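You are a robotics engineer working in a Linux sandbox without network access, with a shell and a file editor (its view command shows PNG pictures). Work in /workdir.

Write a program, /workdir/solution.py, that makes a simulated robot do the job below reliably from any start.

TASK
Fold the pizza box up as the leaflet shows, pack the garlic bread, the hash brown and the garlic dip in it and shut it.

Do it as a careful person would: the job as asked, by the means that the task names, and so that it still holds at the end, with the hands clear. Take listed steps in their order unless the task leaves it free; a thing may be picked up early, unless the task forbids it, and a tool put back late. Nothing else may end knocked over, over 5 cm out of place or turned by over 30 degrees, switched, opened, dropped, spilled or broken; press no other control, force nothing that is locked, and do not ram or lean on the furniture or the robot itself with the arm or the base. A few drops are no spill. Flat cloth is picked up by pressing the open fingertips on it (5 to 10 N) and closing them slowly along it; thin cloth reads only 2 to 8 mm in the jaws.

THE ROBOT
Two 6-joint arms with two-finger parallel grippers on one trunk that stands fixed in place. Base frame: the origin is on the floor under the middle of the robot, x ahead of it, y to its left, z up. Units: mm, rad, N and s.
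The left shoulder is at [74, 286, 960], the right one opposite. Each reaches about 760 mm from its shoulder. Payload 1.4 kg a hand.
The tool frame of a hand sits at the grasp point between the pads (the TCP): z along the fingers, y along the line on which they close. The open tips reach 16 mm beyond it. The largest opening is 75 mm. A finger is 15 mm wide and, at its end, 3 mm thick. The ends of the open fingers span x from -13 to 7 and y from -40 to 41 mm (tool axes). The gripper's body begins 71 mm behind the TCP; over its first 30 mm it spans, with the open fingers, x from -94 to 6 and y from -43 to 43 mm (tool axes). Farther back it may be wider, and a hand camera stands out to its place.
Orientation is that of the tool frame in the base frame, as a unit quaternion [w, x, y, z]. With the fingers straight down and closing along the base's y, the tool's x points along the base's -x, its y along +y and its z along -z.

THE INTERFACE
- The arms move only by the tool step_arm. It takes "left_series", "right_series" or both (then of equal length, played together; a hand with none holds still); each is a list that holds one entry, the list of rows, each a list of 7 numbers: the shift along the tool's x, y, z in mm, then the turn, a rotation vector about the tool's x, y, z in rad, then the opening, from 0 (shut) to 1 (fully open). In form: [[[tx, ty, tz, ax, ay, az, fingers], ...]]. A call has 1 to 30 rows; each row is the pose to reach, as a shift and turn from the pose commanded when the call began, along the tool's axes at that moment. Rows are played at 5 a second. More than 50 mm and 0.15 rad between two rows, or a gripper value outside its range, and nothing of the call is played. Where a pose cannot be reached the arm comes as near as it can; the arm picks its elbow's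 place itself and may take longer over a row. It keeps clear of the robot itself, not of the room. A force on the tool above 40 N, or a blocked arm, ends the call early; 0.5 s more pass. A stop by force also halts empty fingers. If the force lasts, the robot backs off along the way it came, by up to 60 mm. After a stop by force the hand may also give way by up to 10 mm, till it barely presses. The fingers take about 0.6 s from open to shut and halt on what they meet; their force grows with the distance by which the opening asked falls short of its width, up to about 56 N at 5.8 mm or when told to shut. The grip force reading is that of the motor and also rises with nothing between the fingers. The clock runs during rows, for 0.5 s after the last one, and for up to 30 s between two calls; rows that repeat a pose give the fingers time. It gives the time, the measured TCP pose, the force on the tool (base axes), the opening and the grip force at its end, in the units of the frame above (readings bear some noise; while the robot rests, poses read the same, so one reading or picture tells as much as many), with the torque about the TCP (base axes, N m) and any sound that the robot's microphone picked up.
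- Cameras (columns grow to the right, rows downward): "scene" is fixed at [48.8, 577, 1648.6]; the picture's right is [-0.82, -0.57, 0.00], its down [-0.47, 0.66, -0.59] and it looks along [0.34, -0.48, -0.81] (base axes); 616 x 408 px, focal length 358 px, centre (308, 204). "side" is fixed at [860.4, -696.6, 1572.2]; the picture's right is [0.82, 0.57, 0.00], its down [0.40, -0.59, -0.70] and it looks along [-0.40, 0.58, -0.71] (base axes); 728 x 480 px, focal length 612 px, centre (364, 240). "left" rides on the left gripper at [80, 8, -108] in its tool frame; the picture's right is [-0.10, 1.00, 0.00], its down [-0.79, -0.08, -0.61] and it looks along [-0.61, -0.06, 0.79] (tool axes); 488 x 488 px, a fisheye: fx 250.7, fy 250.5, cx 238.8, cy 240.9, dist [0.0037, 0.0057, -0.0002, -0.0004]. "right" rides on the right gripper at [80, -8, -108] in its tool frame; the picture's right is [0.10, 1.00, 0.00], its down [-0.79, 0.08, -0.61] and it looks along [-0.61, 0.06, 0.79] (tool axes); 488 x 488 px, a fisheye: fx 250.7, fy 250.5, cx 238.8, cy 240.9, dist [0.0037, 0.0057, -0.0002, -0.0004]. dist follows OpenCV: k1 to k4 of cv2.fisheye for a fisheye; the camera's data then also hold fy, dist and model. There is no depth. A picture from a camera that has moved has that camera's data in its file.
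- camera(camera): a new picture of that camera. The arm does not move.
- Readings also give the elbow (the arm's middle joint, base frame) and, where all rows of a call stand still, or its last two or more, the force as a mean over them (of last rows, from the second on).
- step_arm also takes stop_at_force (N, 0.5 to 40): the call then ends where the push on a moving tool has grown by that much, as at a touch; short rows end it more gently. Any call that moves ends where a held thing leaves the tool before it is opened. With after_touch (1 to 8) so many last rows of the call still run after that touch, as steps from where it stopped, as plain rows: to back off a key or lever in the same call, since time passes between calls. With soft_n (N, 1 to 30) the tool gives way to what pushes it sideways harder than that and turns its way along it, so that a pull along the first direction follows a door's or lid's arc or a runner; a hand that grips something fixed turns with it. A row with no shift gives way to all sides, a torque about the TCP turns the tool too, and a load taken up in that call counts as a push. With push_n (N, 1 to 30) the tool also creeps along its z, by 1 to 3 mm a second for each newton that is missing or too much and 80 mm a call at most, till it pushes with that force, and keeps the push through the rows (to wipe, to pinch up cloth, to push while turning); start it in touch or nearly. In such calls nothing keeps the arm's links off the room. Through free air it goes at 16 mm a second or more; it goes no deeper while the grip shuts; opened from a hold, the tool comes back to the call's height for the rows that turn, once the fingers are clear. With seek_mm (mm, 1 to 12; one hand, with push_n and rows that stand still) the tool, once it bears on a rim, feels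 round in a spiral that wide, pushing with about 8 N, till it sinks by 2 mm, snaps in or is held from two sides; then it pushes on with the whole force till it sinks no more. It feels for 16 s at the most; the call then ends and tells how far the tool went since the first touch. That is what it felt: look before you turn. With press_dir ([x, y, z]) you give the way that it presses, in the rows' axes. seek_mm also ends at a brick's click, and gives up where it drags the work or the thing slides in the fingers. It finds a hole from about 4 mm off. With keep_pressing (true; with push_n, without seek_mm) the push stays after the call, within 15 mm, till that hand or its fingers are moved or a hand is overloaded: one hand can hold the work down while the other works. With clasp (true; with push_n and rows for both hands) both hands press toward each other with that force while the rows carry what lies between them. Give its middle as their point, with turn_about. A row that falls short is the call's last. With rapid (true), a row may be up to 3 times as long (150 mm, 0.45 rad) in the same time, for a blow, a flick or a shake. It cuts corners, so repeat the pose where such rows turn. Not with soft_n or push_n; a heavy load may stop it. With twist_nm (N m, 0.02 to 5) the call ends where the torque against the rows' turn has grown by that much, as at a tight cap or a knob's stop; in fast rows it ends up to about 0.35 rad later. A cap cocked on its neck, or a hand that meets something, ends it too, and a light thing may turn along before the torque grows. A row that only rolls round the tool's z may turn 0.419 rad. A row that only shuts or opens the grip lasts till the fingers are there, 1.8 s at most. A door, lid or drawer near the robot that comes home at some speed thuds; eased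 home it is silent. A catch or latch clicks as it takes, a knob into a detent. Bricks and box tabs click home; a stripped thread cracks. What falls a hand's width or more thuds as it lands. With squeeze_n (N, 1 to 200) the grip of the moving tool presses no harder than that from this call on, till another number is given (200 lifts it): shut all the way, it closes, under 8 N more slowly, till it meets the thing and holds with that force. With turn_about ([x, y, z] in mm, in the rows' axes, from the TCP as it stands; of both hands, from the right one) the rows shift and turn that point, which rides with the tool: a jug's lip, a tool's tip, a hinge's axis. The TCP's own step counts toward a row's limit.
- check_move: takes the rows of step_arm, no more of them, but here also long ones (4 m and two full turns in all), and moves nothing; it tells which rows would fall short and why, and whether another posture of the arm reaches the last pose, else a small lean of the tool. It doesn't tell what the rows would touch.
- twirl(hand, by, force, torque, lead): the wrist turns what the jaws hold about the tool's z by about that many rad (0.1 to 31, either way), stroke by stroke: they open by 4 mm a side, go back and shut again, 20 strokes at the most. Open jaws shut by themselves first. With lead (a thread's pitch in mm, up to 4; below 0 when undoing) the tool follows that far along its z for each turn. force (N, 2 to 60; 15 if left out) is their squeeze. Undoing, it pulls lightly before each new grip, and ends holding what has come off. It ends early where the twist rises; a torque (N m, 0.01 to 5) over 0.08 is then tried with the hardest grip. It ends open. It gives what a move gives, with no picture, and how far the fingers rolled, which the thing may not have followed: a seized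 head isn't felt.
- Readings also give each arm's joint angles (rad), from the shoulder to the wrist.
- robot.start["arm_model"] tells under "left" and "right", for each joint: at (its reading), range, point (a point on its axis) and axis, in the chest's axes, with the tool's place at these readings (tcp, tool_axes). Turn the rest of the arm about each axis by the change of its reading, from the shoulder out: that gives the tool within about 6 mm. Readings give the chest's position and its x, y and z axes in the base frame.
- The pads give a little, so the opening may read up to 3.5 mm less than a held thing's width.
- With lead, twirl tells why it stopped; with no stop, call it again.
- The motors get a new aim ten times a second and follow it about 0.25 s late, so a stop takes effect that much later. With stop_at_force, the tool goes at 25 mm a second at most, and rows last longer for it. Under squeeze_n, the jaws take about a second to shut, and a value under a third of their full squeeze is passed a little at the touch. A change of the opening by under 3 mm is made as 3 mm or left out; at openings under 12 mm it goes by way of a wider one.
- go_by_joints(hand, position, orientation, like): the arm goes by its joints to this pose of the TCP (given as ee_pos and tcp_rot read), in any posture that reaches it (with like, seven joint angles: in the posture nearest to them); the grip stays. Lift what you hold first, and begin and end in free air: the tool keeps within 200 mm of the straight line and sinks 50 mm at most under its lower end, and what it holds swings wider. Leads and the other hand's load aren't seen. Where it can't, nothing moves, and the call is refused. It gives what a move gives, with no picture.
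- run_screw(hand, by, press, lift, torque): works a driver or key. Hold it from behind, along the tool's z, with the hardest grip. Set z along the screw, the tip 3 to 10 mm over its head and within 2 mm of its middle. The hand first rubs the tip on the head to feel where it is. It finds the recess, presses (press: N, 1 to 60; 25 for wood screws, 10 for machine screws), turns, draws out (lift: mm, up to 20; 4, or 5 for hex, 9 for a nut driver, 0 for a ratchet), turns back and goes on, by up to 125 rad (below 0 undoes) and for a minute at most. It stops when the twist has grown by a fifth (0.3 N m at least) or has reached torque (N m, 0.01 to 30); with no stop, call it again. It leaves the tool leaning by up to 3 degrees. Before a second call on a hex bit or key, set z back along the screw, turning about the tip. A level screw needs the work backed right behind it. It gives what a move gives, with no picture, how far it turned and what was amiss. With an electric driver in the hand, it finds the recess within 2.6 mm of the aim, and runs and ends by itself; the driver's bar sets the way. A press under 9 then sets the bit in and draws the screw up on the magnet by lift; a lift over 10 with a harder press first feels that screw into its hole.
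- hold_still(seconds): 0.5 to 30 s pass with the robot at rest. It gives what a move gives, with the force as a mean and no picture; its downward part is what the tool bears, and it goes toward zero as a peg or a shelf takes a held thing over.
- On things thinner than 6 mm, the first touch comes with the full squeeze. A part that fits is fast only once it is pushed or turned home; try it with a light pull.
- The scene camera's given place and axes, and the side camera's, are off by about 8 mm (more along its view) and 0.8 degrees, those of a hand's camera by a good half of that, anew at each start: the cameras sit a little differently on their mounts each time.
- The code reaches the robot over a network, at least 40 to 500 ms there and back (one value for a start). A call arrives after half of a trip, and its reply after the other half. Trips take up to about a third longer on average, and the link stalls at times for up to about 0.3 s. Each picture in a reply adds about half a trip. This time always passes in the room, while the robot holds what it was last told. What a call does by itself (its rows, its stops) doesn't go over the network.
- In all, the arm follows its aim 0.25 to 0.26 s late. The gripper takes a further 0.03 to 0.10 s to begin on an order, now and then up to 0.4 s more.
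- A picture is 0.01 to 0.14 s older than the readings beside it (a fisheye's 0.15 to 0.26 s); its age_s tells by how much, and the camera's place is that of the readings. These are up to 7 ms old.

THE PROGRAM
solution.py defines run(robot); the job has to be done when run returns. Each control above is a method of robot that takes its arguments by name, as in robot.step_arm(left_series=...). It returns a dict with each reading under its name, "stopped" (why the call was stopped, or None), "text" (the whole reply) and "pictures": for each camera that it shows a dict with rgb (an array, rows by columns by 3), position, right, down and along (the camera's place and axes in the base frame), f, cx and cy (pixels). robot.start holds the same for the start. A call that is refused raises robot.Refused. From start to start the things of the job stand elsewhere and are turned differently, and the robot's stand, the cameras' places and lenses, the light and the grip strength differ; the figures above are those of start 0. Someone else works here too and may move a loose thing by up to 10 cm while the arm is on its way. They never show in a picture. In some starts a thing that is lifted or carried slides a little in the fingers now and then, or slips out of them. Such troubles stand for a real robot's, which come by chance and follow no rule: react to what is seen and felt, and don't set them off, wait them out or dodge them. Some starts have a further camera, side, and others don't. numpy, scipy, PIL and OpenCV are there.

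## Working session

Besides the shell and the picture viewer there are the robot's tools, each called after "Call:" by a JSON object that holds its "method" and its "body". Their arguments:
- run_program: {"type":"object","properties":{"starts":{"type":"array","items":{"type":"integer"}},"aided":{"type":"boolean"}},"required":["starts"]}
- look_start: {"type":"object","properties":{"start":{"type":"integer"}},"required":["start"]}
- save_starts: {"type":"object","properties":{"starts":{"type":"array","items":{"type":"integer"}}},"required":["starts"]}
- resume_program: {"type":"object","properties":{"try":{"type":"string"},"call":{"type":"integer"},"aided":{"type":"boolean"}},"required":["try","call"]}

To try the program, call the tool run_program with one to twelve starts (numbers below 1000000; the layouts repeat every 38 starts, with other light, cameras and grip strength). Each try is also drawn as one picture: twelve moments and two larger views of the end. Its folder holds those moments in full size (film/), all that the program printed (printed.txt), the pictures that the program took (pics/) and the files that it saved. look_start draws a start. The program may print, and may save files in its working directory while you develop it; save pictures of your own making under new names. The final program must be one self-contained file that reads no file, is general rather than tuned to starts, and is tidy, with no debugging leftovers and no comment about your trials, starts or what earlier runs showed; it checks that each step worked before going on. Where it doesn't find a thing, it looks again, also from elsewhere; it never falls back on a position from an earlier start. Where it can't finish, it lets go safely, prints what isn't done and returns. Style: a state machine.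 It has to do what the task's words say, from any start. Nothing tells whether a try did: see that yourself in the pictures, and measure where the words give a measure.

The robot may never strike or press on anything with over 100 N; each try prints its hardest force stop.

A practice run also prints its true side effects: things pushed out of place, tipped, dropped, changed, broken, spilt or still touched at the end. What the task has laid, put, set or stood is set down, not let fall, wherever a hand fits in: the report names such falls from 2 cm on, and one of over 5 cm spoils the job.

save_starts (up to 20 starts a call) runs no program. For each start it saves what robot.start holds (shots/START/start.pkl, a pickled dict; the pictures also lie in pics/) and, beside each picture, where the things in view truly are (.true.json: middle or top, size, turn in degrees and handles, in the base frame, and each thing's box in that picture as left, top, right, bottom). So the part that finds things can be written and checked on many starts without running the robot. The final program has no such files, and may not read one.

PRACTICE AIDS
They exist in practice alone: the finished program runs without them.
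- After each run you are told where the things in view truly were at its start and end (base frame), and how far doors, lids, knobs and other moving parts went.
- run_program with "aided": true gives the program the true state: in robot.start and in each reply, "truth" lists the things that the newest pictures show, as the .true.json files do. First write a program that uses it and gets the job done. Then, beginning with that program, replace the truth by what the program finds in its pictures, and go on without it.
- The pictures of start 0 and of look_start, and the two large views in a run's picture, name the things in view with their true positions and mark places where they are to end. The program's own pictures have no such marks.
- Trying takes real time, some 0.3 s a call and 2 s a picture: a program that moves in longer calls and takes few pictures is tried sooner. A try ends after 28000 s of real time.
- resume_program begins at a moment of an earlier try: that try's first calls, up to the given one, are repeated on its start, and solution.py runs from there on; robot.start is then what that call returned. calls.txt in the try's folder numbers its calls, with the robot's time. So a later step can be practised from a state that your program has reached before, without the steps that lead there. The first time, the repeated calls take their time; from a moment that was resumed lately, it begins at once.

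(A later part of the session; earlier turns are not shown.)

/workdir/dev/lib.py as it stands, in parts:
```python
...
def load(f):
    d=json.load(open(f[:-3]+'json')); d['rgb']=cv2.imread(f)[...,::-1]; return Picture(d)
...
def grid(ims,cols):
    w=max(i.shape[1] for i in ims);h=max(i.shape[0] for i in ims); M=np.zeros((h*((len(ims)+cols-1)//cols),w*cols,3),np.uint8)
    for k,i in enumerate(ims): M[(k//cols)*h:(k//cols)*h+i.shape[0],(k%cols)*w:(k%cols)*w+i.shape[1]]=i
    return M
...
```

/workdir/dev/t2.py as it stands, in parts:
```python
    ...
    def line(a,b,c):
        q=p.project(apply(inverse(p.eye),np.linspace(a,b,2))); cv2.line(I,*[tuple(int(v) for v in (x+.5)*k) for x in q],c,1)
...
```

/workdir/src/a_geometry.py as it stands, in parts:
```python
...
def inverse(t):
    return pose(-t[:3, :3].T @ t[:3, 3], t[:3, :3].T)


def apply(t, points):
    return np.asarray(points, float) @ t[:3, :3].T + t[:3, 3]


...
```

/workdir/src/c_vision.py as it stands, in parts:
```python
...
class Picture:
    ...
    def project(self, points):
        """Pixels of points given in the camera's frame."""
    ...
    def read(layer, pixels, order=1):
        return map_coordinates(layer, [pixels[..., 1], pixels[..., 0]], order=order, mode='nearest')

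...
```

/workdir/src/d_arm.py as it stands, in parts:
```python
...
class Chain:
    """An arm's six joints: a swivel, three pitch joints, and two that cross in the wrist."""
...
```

Call:
{"method": "run_program", "body": {"starts": [35,73], "aided": true}}

```text
start 35: the program ran to its end; ended at 107 s after 50 calls; force stops 3, the hardest at 45 N; side effects: none; picture: runs/029_start35/film.png
truly, at the start (base frame, mm): pizza box middle [405.0, 235.0, 741.0], turned -11.0 degrees; garlic bread middle [444.0, -226.0, 760.0], turned -170.0 degrees; pizza box inside top [406.0, 237.0, 743.0], turned -11.0 degrees; hash brown middle [444.0, -136.0, 759.0], turned -180.0 degrees; garlic dip middle [415.0, -56.0, 764.0], turned -162.0 degrees; pizza box left front ear middle [257.0, 129.0, 741.0], turned to -0.0 degrees (shut 90.0, open 0.0); pizza box front wall middle [380.0, 107.0, 741.0], turned to -0.0 degrees (shut 90.0, open 0.0); pizza box wall top middle [375.0, 80.0, 741.0], turned to 0.0 degrees (shut 90.0, open 0.0); pizza box inner wall middle [370.0, 53.0, 741.0], turned to 0.0 degrees (shut 90.0, open 0.0); pizza box left side middle [282.0, 259.0, 741.0], turned to 0.0 degrees (shut 90.0, open 0.0); pizza box right front ear middle [503.0, 81.0, 741.0], turned to -0.0 degrees (shut 90.0, open 0.0); order board middle [435.0, -142.0, 745.0], turned -174.0 degrees; pizza box right side middle [529.0, 211.0, 741.0], turned to 0.0 degrees (shut 90.0, open 0.0); pizza box left back ear middle [307.0, 387.0, 741.0], turned to 0.0 degrees (shut 90.0, open 0.0); pizza box back wall middle [431.0, 363.0, 741.0], turned to -0.0 degrees (shut 90.0, open 0.0); pizza box right back ear middle [554.0, 339.0, 741.0], turned to 0.0 degrees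 (shut 90.0, open 0.0)
truly, at the end (base frame, mm): pizza box middle [311.0, 267.0, 741.0], turned -18.0 degrees; garlic bread middle [444.0, -226.0, 760.0], turned -170.0 degrees; pizza box inside top [312.0, 269.0, 743.0], turned -18.0 degrees; hash brown middle [444.0, -136.0, 759.0], turned -180.0 degrees; garlic dip middle [415.0, -56.0, 764.0], turned -162.0 degrees; pizza box right side middle [413.0, 235.0, 765.0], turned to 77.0 degrees (shut 90.0, open 0.0); pizza box right back ear middle [453.0, 359.0, 765.0], turned to -1.3 degrees (shut 90.0, open 0.0); pizza box right front ear middle [374.0, 108.0, 765.0], turned to -1.3 degrees (shut 90.0, open 0.0); pizza box back wall middle [351.0, 392.0, 741.0], turned to -0.0 degrees (shut 90.0, open 0.0); pizza box front wall middle [272.0, 142.0, 742.0], turned to 0.2 degrees (shut 90.0, open 0.0); pizza box wall top middle [264.0, 116.0, 742.0], turned to -0.0 degrees (shut 90.0, open 0.0); pizza box inner wall middle [256.0, 91.0, 742.0], turned to -0.0 degrees (shut 90.0, open 0.0); pizza box left side middle [192.0, 305.0, 742.0], turned to 0.1 degrees (shut 90.0, open 0.0); pizza box right lid wing middle [500.0, 480.0, 742.0], turned to 0.3 degrees (shut 90.0, open 0.0); pizza box left back ear middle [231.0, 429.0, 742.0], turned to 0.3 degrees (shut 90.0, open 0.0); pizza box left front ear middle [152.0, 179.0, 742.0], turned to 0.1 degrees (shut 90.0, open 0.0)
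truly, parts that move: pizza box left front ear turns from 90 (shut) to 0 (open) degrees: -0 at the start, -0 to 0.2 on the way, 0.1 at the end; pizza box front wall turns from 90 (shut) to 0 (open) degrees: -0 at the start, -0 to 0.3 on the way, 0.2 at the end; pizza box wall top turns from 90 (shut) to 0 (open) degrees: 0 at the start, -0.1 to 0 on the way, -0 at the end; pizza box inner wall turns from 90 (shut) to 0 (open) degrees: 0 at the start, 0 to 0 on the way, -0 at the end; pizza box left side turns from 90 (shut) to 0 (open) degrees: 0 at the start, 0 to 0.1 on the way, 0.1 at the end; pizza box right front ear turns from 90 (shut) to 0 (open) degrees: -0 at the start, -1.7 to 1.3 on the way, -1.3 at the end; pizza box right side turns from 90 (shut) to 0 (open) degrees: 0 at the start, 0 to 135.6 on the way, 77 at the end; pizza box left back ear turns from 90 (shut) to 0 (open) degrees: 0 at the start, 0 to 0.4 on the way, 0.3 at the end
box [404.  235.3 -11. ]  box 405 235 -11 
== cal @9 t=14
side+ (0, 1) 50 22 5/1,8,27 11/6,11,27 17/11,11,26 20/13,23,28 29/22,21,25 : stopped in row 2 (left hand)-> 10  box 377 244 -12 
: stopped in row 3 (left hand)-> 7  box 367 246 -13 
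19/6,23,29 31/14,23,26 44/22,23,24 64/37,23,29 : stopped in row 1 (left hand)-> 32  box 356 249 -14 
53/13,25,24 73/28,25,30 60/45,21,5 60/46,18,16 -> 36  box 330 259 -16 
88/12,25,24 117/28,25,21 132/44,24,8 136/46,23,17 -> 77  box 311 267 -18 
FAILED no room

start 73: the program ran to its end; ended at 77 s after 37 calls; force stops 2, the hardest at 40 N; side effects: order box right side is still touched; picture: runs/029_start73/film.png
truly, at the start (base frame, mm): pizza box middle [406.0, 235.0, 741.0], turned -11.0 degrees; garlic bread middle [444.0, -227.0, 760.0], turned -170.0 degrees; pizza box inside top [406.0, 236.0, 743.0], turned -11.0 degrees; hash brown middle [444.0, -136.0, 759.0], turned -180.0 degrees; garlic dip middle [415.0, -56.0, 764.0], turned -162.0 degrees; pizza box left front ear middle [257.0, 129.0, 741.0], turned to -0.0 degrees (shut 90.0, open 0.0); pizza box front wall middle [380.0, 106.0, 741.0], turned to -0.0 degrees (shut 90.0, open 0.0); pizza box wall top middle [375.0, 80.0, 741.0], turned to 0.0 degrees (shut 90.0, open 0.0); pizza box inner wall middle [370.0, 53.0, 741.0], turned to 0.0 degrees (shut 90.0, open 0.0); order board middle [435.0, -142.0, 745.0], turned -174.0 degrees; pizza box left side middle [282.0, 259.0, 741.0], turned to 0.0 degrees (shut 90.0, open 0.0); pizza box right front ear middle [503.0, 81.0, 741.0], turned to -0.0 degrees (shut 90.0, open 0.0); pizza box right side middle [529.0, 211.0, 741.0], turned to 0.0 degrees (shut 90.0, open 0.0); pizza box left back ear middle [307.0, 387.0, 741.0], turned to 0.0 degrees (shut 90.0, open 0.0); pizza box back wall middle [431.0, 363.0, 741.0], turned to -0.0 degrees (shut 90.0, open 0.0); pizza box right back ear middle [554.0, 338.0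, 741.0], turned to 0.0 degrees (shut 90.0, open 0.0)
truly, at the end (base frame, mm): pizza box middle [377.0, 243.0, 741.0], turned -12.0 degrees; garlic bread middle [444.0, -227.0, 760.0], turned -170.0 degrees; pizza box inside top [378.0, 245.0, 743.0], turned -12.0 degrees; hash brown middle [444.0, -136.0, 759.0], turned -180.0 degrees; garlic dip middle [415.0, -56.0, 764.0], turned -162.0 degrees; pizza box right side middle [500.0, 217.0, 744.0], turned to 5.7 degrees (shut 90.0, open 0.0); pizza box right back ear middle [527.0, 344.0, 744.0], turned to 1.2 degrees (shut 90.0, open 0.0); pizza box right front ear middle [472.0, 87.0, 744.0], turned to 0.7 degrees (shut 90.0, open 0.0); pizza box back wall middle [405.0, 371.0, 742.0], turned to 0.1 degrees (shut 90.0, open 0.0); pizza box front wall middle [350.0, 116.0, 742.0], turned to 0.5 degrees (shut 90.0, open 0.0); pizza box wall top middle [344.0, 89.0, 742.0], turned to -0.0 degrees (shut 90.0, open 0.0); pizza box inner wall middle [338.0, 63.0, 742.0], turned to -0.0 degrees (shut 90.0, open 0.0); order board middle [435.0, -142.0, 745.0], turned -174.0 degrees; pizza box left side middle [254.0, 270.0, 742.0], turned to 0.1 degrees (shut 90.0, open 0.0); pizza box right lid wing middle [545.0, 473.0, 742.0], turned to 0.5 degrees (shut 90.0, open 0.0); pizza box left back ear middle [282.0, 397.0, 742.0], turned to 0.1 degrees (shut 90.0, open 0.0)
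truly, parts that move: pizza box left front ear turns from 90 (shut) to 0 (open) degrees: -0 at the start, -0 to 0.1 on the way, 0.1 at the end; pizza box front wall turns from 90 (shut) to 0 (open) degrees: -0 at the start, -0 to 0.5 on the way, 0.5 at the end; pizza box wall top turns from 90 (shut) to 0 (open) degrees: 0 at the start, 0 to 0 on the way, -0 at the end; pizza box inner wall turns from 90 (shut) to 0 (open) degrees: 0 at the start, 0 to 0 on the way, -0 at the end; pizza box left side turns from 90 (shut) to 0 (open) degrees: 0 at the start, 0 to 0.1 on the way, 0.1 at the end; pizza box right front ear turns from 90 (shut) to 0 (open) degrees: -0 at the start, -0 to 0.7 on the way, 0.7 at the end; pizza box right side turns from 90 (shut) to 0 (open) degrees: 0 at the start, -0.1 to 42.6 on the way, 5.7 at the end; pizza box left back ear turns from 90 (shut) to 0 (open) degrees: 0 at the start, 0 to 0.1 on the way, 0.1 at the end
box [405.1 235.1 -10.9]  box 406 235 -11 
== cal @9 t=13
side+ (0, 1) 50 22 5/1,9,25 11/6,12,26 18/11,11,25 22/15,18,25 28/20,23,25 38/29,22,25 21/39,22,19 -> 21  box 389 239 -11 
43/15,19,23 : stopped in row 2 (left hand)-> 23  box 382 241 -11 
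9/13,18,19 -> 9  box 385 241 -12 
2/3,0,15 FAILED the left arm stopped: stopped in row 2 (left hand): the force on the tool passed its limit at 40 N (the readings are from after the stop); the commanded pose is now the measured one
```

```bash
cd /workdir; cat src/d_arm.py; cat dev/survey3.py dev/t4.py dev/fake.py dev/mk dev/calls.py dev/lib.py; ls *.png /tmp/*.png 2>/dev/null | head -40
```

```text
# --------------------------------------------------------------------------
# The arms
# --------------------------------------------------------------------------

JOINTS = [0, 1, 3, 4, 5, 6]
OPEN = 75.0
TIP = np.array([2.0, 0, 16.0])
MOTOR_STIFFNESS = np.array([230, 330, 450, 12, 12, 11.0])        # N m a rad, seen in the readings
GEAR_GIVE = np.radians([0.04, 0.04, 0.02, 0.53, 0.7, 0.5])        # rad a N m, not seen in them


class Chain:
    """An arm's six joints: a swivel, three pitch joints, and two that cross in the wrist."""

    def __init__(self, model, chest):
        self.home = np.array(model['at'])[JOINTS]
        self.limits = np.array(model['range'])[JOINTS]
        self.points = np.array(model['point'])[JOINTS] + chest
        self.axes = unit(np.array(model['axis'])[JOINTS])
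        self.tool = pose(np.array(model['tcp']) + chest,
                         Rotation.from_matrix(np.array(model['tool_axes']).T).as_matrix())
        wrist = self.points[5] + self.axes[5] * (self.axes[5] @ (self.points[4] - self.points[5]))
        self.wrist = apply(inverse(self.tool), wrist)
        self.shoulder = np.linalg.norm((self.points[1] - self.points[0])[:2]), self.points[1, 2]
        self.links = np.linalg.norm(np.diff([*self.points[1:4], wrist], axis=0), axis=1)
        angles = self.shape(self.tool[None])[0][0]
        self.signs = np.sign([self.shape(self.forward(self.home + 0.05 * e)[None])[0][0][k] - angles[k]
                              for k, e in enumerate(np.eye(6))])
        self.zero = self.home - self.signs * angles

    def unfold(self, angles):
        """The tool's pose, and each joint's point and axis."""
        link, points, axes = np.eye(4), [], []
        for point, axis, change in zip(self.points, self.axes, angles - self.home):
            points.append(apply(link, point))
            axes.append(link[:3, :3] @ axis)
            link = link @ about(point, rotation(axis * change))
        return link @ self.tool, np.array(points), np.array(axes)

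    def forward(self, angles):
        return self.unfold(angles)[0]

    def shape(self, tools):
        """For many tool poses: the joints' plain angles, and shoulder, elbow, neck and wrist."""
        wrist = tools[:, :3, :3] @ self.wrist + tools[:, :3, 3]
        foot = self.points[0] * [1, 1, 0]
        out = unit((wrist - foot) * [1, 1, 0])
        side = np.cross(Z, out)
        along, camera = tools[:, :3, 2], tools[:, :3, 0]
        pitch = np.arctan2((along * out).sum(1), -along[:, 2])
        yaw = np.arcsin((along * side).sum(1).clip(-1, 1))
        ahead = np.cos(pitch)[:, None] * out + np.sin(pitch)[:, None] * Z
        roll = np.arctan2((np.cross(ahead, along) * camera).sum(1), -(ahead * camera).sum(1))
        neck = wrist + self.links[2] * np.cross(ahead, side)
        shoulder = foot + self.shoulder[0] * out + self.shoulder[1] * Z
        reach, rise = ((neck - shoulder) * out).sum(1), neck[:, 2] - shoulder[:, 2]
        upper, fore = self.links[:2]
        bend = np.arccos(((reach ** 2 + rise ** 2 - upper ** 2 - fore ** 2) / (2 * upper * fore)).clip(-1, 1))
        lift = np.arctan2(rise, reach) + np.arctan2(fore * np.sin(bend), upper + fore * np.cos(bend))
        elbow = shoulder + upper * (np.cos(lift)[:, None] * out + np.sin(lift)[:, None] * Z)
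        angles = np.column_stack([np.arctan2(out[:, 1], out[:, 0]), lift, bend, pitch - lift + bend, yaw, roll])
        return angles, np.stack([shoulder, elbow, neck, wrist], 1)

    def solve(self, tools):
        """The joint angles for many tool poses."""
        return self.zero + self.signs * self.shape(np.asarray(tools))[0]

    def sweep(self, start, goal):
        """The tool's pose at each share of a way on which all joints turn evenly."""
        a, b = self.solve([start, goal])
        return lambda share: self.forward(a + share * (b - a))

    def slack(self, tools):
        """How far (rad) the joints stay from their limits and the elbow from being straight."""
        angles = self.solve(tools)
        return np.minimum(angles - self.limits[:, 0] - [0, 0, 0.3, 0, 0.3, 0],
                          self.limits[:, 1] - angles - [0, 0, 0, 0, 0.3, 0]).min(1)

    def torques(self, angles, load):
        """On each joint (N m): from the arm's weight, and from a load (force, moment round the TCP)."""
        tool, points, axes = self.unfold(angles)
        middles = [(points[1] + points[2]) / 2, (points[2] + points[3]) / 2, (points[3] + points[4]) / 2,
                   points[5], apply(tool, [-42, 0, -95])]
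        weights = np.triu(np.ones((6, 5)), -1) * [12.8, 9.8, 4.4, 3.9, 6.9]
        levers = (weights[..., None] * (np.array(middles)[None] - points[:, None])).sum(1)
        return ((np.cross(levers, -Z) * axes).sum(1) / 1000,
                ((np.cross(tool[:3, 3] - points, load[:3]) / 1000 + load[3:]) * axes).sum(1))


FINGER_PROFILE = [(16, -8, 2.0), (0, -23, 4.6), (-11, -30, 6.5), (-30, -46, 14.5), (-50, -80, 23), (-66, -92, 25)]


def finger_offset(width):
    return 0.515 * width


def hand_hulls(width):
    """Convex pieces of a hand in its tool frame: two fingers, the rail, the motor, the camera's rod."""
    hulls = []
    for sign in (-1, 1):
        finger = np.array([(x, sign * (finger_offset(width) + y), z) for z, back, thick in FINGER_PROFILE
                           for x in (6.0, back) for y in (0, thick)])
        hulls += [finger[:12], finger[8:]]
    for xs, ys, zs in (((-94, 8), (-46, 46), (-92, -62)), ((-76, -12), (-32, 32), (-165, -92)),
                       ((-12, 98), (-18, 18), (-124, -92))):
        hulls.append(np.array([(x, y, z) for x in xs for y in ys for z in zs], float))
    return hulls


def finger_outline():
    """Points on the open fingers' outline as their camera sees it: place, direction, outside, weight."""
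    marks = []
    edges = [((6, 1.76, 16), (6, 6.5, -11), Y, 8, 1), ((6, 6.5, -11), (6, 22.6, -50), Y, 10, 1),
             ((6, 0, 16), (6, 1.76, 16), Z, 1, 4),
             ((-10.1, 0, 16), (-23.2, 0, 0), -Y, 6, 1), ((-23.2, 0, 0), (-42.2, 0, -30), -Y, 8, 1)]
    for flip in ([1, -1, 1], [1, 1, 1]):
        for a, b, outside, count, weight in edges:
            a, b = (np.array([a, b]) + finger_offset(OPEN) * Y) * flip
            marks += [(a + (b - a) * (k + 1) / (count + 1), unit(b - a), outside * flip, weight)
                      for k in range(count)]
    return [np.array(column) for column in zip(*marks)]


def remounted(mount, change):
    return mount @ pose(change[:3], rotation(np.radians(change[3:])))


def fit_mount(picture, mount):
    """How a hand's camera sits off its given place, from the open fingers: change, covariance, or None."""
    places, along, outside, weights = finger_outline()
    spread = np.array([5, 5, 5, 0.3, 0.3, 0.3])

    def pixels(change, points=places):
        return picture.project(apply(inverse(remounted(mount, change)), points))

    change = np.zeros(6)
    normals = unit(pixels(change, places + along) - pixels(change))[:, ::-1] * [1, -1]
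    normals *= np.sign((normals * (pixels(change, places + outside) - pixels(change))).sum(1))[:, None]
    rise = np.dstack(np.gradient(gaussian_filter(picture.light, 1.0))[::-1])
    tries = np.mgrid[-15:16, -15:16, -18:19:3].reshape(3, -1).T
    spots = np.rint(picture.project(apply(inverse(mount), places) - tries[:, None])).astype(int)
    change[:3] = tries[((rise[spots[..., 1], spots[..., 0]] * normals).sum(2).clip(0, 0.15) @ weights).argmax()]
    grey = gaussian_filter(picture.rgb.mean(2), 0.6)
    for reach in (3, 2, 1.5):
        shifts = np.arange(-reach - 1, reach + 1.01, 0.25)
        values = picture.read(grey, pixels(change)[:, None] + shifts[:, None] * normals[:, None])
        steps = values[:, 8:] - values[:, :-8]
        peaks = np.maximum(steps - 0.6 * steps.max(1, keepdims=True), 0) + 1e-9
        found = pixels(change) + (peaks @ shifts[4:-4] / peaks.sum(1))[:, None] * normals
        trust = np.sqrt(weights) * (steps.max(1) > 8) / 0.4
        fit = least_squares(lambda x: np.r_[((pixels(x) - found) * normals).sum(1) * trust, x / spread],
                            change, loss='soft_l1')
        change = fit.x
    if np.mean((np.abs(fit.fun[:-6]) < 2) & (trust > 0)) < 0.75:
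        return None
    return change, np.linalg.inv(fit.jac.T @ fit.jac) + np.diag([0.4, 0.1, 1.0, 0, 0, 0])
exec(open('/workdir/dev/lib.py').read())
L={}
for s in range(38):
    t={}
    for f in glob.glob(f'shots/{s}/pics/*.true.json'):
        for x in json.load(open(f))['things']: t[x['name']]=x
    L[s]=t
    b=t['pizza box']; B=pose([*b['centre'][:2],740],turn(Z,b['yaw']))
    d=lambda p,y:int(np.linalg.norm(apply(B,[*p,0])[:2]-[60,y]))
    C=[(-101,-103),(101,-103),(-101,103),(101,103),(0,358),(0,-207)]
    bo=t.get('order board',dict(centre=[],yaw=0)); fo=[np.array(t[n]['centre'][:2],int).tolist() for n in ('garlic bread','hash brown','garlic dip') if n in t]
    print(s,b['centre'][:2],b['yaw'],'L',[d(p,300) for p in C],'R',[d(p,-300) for p in C],'board',bo['centre'][:2],bo['yaw'],fo,'side' if glob.glob(f'shots/{s}/pics/*side.png') else '')
pickle.dump(L,open('dev/layouts.pkl','wb'))
exec(open('/workdir/dev/lib.py').read())
S=pickle.load(open('/workdir/shots/17/start.pkl','rb')); ch=Chain(S['arm_model']['left'],np.array(S['chest position'])); print(np.degrees(ch.limits).T)
def maxroll(B,name,al,fl,folds={}):
    J=Jaws(B,name,al,fl); C=np.vstack([TRUNK,box_cloud(B,folds,[name])])
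    if clearance(J.stop(0,17,75).tool,75,C)<3: return -2
    for r in range(0,75,2):
        T=J.stop(r,2,40).tool
        if ch.slack(T[None])[0]<0.03: return r-2
    return r
for name in ('side-','side+'):
  for yaw in (0,-12,12):
    print(name,yaw,[max(maxroll(pose([x,280,740],turn(Z,yaw)),name,a,f) for a in(0,-40,40) for f in(1,-1)) for x in range(340,481,20)])
"""dry run of an experiment: a robot that just follows its rows"""
import pickle,sys,json,glob,numpy as np
g={}; exec(compile(open('/workdir/solution.py').read(),'solution.py','exec'),g); globals().update(g)
class Fake:
    class Refused(Exception): pass
    def __init__(s,n):
        s.start=pickle.load(open(f'/workdir/shots/{n}/start.pkl','rb')); L=pickle.load(open('/workdir/dev/layouts.pkl','rb'))[n]
        for k in TN: L.setdefault('pizza box '+k,dict(name='pizza box '+k,now=0.))
        s.start['truth']=list(L.values()); s.r=dict(s.start); s.ch={h:Chain(s.start['arm_model'][h],np.array(s.start['chest position'])) for h in HANDS}
    def step_arm(s,**kw):
        for h in HANDS:
            if h+'_series' in kw:
                rows=np.array(kw[h+'_series'][0]); json.dumps(kw); T0=read_pose(s.r,h); Ts=[T0]+[T0@pose(r[:3],rotation(r[3:6])) for r in rows]
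                assert len(rows)<=30 and all(gap(a,b)[0]<=50 and gap(a,b)[1]<=.15 for a,b in zip(Ts,Ts[1:])),'row too long'
                if s.ch[h].slack(np.array(Ts)).min()<-0.05: print('LIMIT',s.ch[h].slack(np.array(Ts)).min())
                T=Ts[-1]; q=Rotation.from_matrix(T[:3,:3]).as_quat(); a=s.ch[h].solve([T])[0]
                s.r.update({h+'_ee_pos':T[:3,3],h+'_tcp_rot':[q[3],*q[:3]],h+'_gripper_width':rows[-1,6]*75,h+'_joint angles':np.insert(a,2,0),'t':s.r['t']+.2*len(rows)+.8})
        return dict(s.r)
    def hold_still(s,seconds): s.r['t']+=seconds; return dict(s.r)
    def camera(s,camera): s.r['t']+=.6; return dict(s.r)
class F: share=1
g['Body'].touched=lambda *a:0
g['dev_look']=lambda *a,**k:F; g['fit_mount']=lambda *a:(np.zeros(6),np.eye(6))
import os; os.chdir('/tmp'); g['run'](Fake(int(sys.argv[1])))
#!/bin/bash
# dev/mk exp.py [run mark]
cat /workdir/src/*.py /workdir/dev/rig.py /workdir/dev/x_common.py "$1" > /workdir/solution.py
if [ -n "$2" ]; then python3 - "$2" "$3" >> /workdir/solution.py <<'P'
import sys,pickle,base64,zlib,glob
D=pickle.load(open(glob.glob(f'/workdir/runs/{sys.argv[1]}*/log.pkl')[0],'rb')); n=int(sys.argv[2])
print('RESUME=',(n,base64.b64encode(zlib.compress(D['snaps'][n]))))
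P
fi
import sys
exec(open('/workdir/dev/lib.py').read())
D=pickle.load(open(glob.glob(f'/workdir/runs/{sys.argv[1]}*/log.pkl')[0],'rb')); a,z=int(sys.argv[2]),int(sys.argv[3]); h=sys.argv[4] if len(sys.argv)>4 else 'left'; names=sys.argv[5:]
snap=pickle.loads(D['snaps'][min([k for k in D['snaps'] if k>=z] or [max(D['snaps'])])])
ch={k:Chain(D['model'][k],np.array([0,0,960.])) for k in HANDS}; bel=Belief(ch); vars(bel).update(snap['belief']); NT={v:'pizza box '+k for k,v in TN.items()}
f=lambda v:','.join('%.0f'%x for x in v)
for e in D['log']:
    if a<=e['n']<=z and e['name']!='camera' and (h+'_series' in e['kw'] or e['name']!='step_arm'):
        r=e['reply']; ang=np.array(r[h+'_joint angles'])[JOINTS]; ld=np.r_[r[h+'_force'],r[h+'_moment']]
        T=bel.truly(h,ang,ld)@read_pose(r,h); t=e.get('true',{}).get('pizza box'); B=pose([*t['centre'][:2],740],turn(Z,t['yaw'])) if t else bel.box(); T=inverse(B)@T; w=r[h+'_gripper_width']
        print(e['n'],f(apply(T,TIP+Y*finger_offset(w))),'/',f(apply(T,TIP-Y*finger_offset(w))),'z',f(np.degrees(np.arcsin(T[:2,2]))),'w%.0f g%.0f'%(w,r[h+'_gripper_force']),'F',f(ld[:3]@B[:3,:3]),'box',t and f([*t['centre'][:2],t['yaw']]),f([e['true'][NT[n]]['now'] for n in names]),'STOP'*bool(r['stopped']))
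import glob,json,pickle,sys,time
for f in sorted(glob.glob('/workdir/src/*.py')): exec(compile(open(f).read(),f,'exec'))
np.set_printoptions(suppress=True,precision=1,linewidth=200)
def load(f):
    d=json.load(open(f[:-3]+'json')); d['rgb']=cv2.imread(f)[...,::-1]; return Picture(d)
def overlay(pic,eye,folds,s=2,gain=1.0,extra=None):
    I=cv2.resize((255*(pic.rgb[...,::-1]/255)**(1/gain)).astype(np.uint8),None,fx=s,fy=s,interpolation=cv2.INTER_CUBIC)
    L=Lines(pic,eye,folds)
    for p,k in zip(L.pixels,L.kinds): cv2.circle(I,tuple(int(v) for v in ((p+.5)*s-.5)*8),8,[(0,0,255),(0,255,0),(255,0,0)][k],-1,cv2.LINE_AA,3)
    for c in cv2.findContours(cv2.resize(pic.usable,None,fx=s,fy=s),cv2.RETR_LIST,cv2.CHAIN_APPROX_NONE)[0]: cv2.polylines(I,[c],True,(0,255,255),1)
    return I
def grid(ims,cols):
    w=max(i.shape[1] for i in ims);h=max(i.shape[0] for i in ims); M=np.zeros((h*((len(ims)+cols-1)//cols),w*cols,3),np.uint8)
    for k,i in enumerate(ims): M[(k//cols)*h:(k//cols)*h+i.shape[0],(k%cols)*w:(k%cols)*w+i.shape[1]]=i
    return M
def topview(pic,eye,u0,v0,w,h,s,z=3):
    u,v=np.meshgrid(np.arange(int(w*s))/s+u0,np.arange(int(h*s))/s+v0)
    q=pic.project(apply(inverse(eye),np.stack([u,v,0*u+z],-1))).astype(np.float32)
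    return cv2.remap(pic.rgb[...,::-1].copy(),q[...,0],q[...,1],cv2.INTER_CUBIC),pic.sees(q)
exec(open('/workdir/dev/rig.py').read())
def true_box(truth):
    """box pose averaged over the flat panels' centres"""
    t={x['name']:x for x in truth}; b=t['pizza box']
    return pose([*b['centre'][:2],740],turn(Z,b['yaw']))
```

View /workdir/runs/029_start35/film.png

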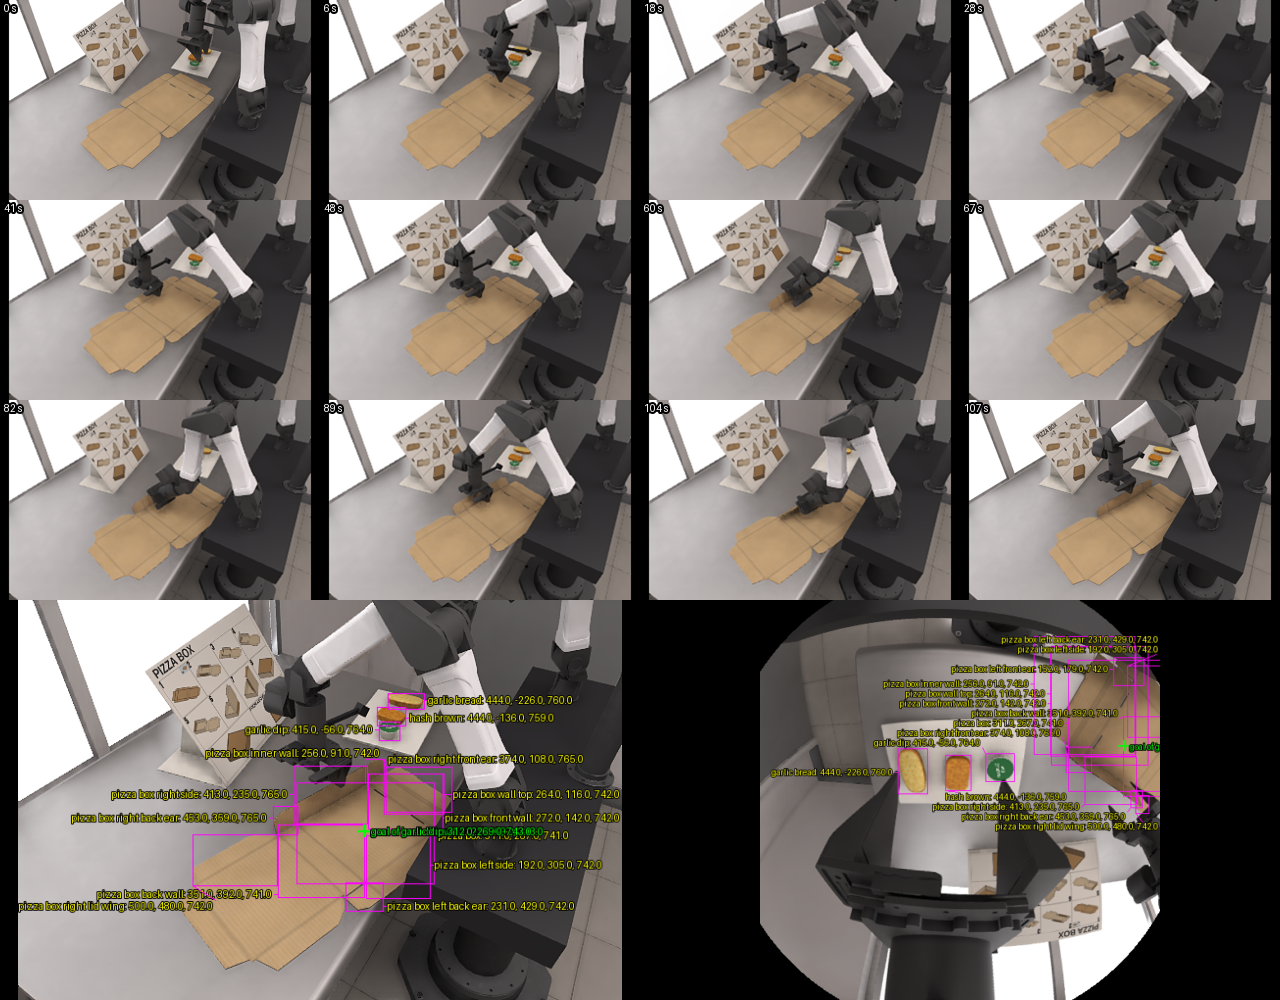

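```bash
cd /workdir; cat > dev/t5.py <<'E'
exec(open('/workdir/dev/lib.py').read())
L=pickle.load(open('dev/layouts.pkl','rb'))
print(sorted({k for t in L.values() for k in t}))
ims=[]
for s in [0,1,2,3,4,5,6,7,8,9,10,11,12,13,14,15,16,17]:
    f=glob.glob(f'shots/{s}/pics/*scene.png')[0]; p=load(f)
    y,x=np.meshgrid(np.arange(950,-550,-4.),np.arange(950,-50,-4.))
    q=p.project(apply(inverse(p.eye),np.stack([x,y,0*x+740],-1))).astype(np.float32)
    I=cv2.remap(p.rgb[...,::-1].astype(np.uint8).copy(),q[...,0],q[...,1],cv2.INTER_LINEAR)
    P=lambda x,y:(int((950-y)/4),int((950-x)/4))
    for yy in(300,-300): cv2.circle(I,P(60,yy),3,(0,0,255),-1); cv2.circle(I,P(60,yy),125,(0,0,255),1)
    cv2.line(I,P(170,420),P(170,-420),(0,255,0),1); cv2.putText(I,f"{s} {L[s]['pizza box']['yaw']:.0f}",(3,14),0,.5,(0,255,255),1)
    ims.append(I)
cv2.imwrite('/tmp/lay.png',grid(ims,4)[:1000])
S=pickle.load(open('/workdir/shots/17/start.pkl','rb')); ch=Chain(S['arm_model']['left'],np.array(S['chest position'])); print(np.degrees(ch.limits).T,np.degrees(ch.zero),ch.signs,ch.links,ch.shoulder)
E
python3 dev/t5.py
```

```text
['garlic bread', 'garlic dip', 'hash brown', 'order board', 'pizza box', 'pizza box back wall', 'pizza box front wall', 'pizza box inner wall', 'pizza box inside', 'pizza box leaflet', 'pizza box left back ear', 'pizza box left front ear', 'pizza box left lid wing', 'pizza box left side', 'pizza box lid', 'pizza box right back ear', 'pizza box right front ear', 'pizza box right side', 'pizza box wall top']
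[[-148.  -88.    2.  -88.    2. -118.]
 [ 173.  118.  175.   88.  178.  118.]] [-0.  90.  13.7 76.3 90.   0. ] [-1. -1.  1. -1.  1. -1.] [264.  252.2  74. ] (np.float64(20.000999975001257), np.float64(959.9))
```

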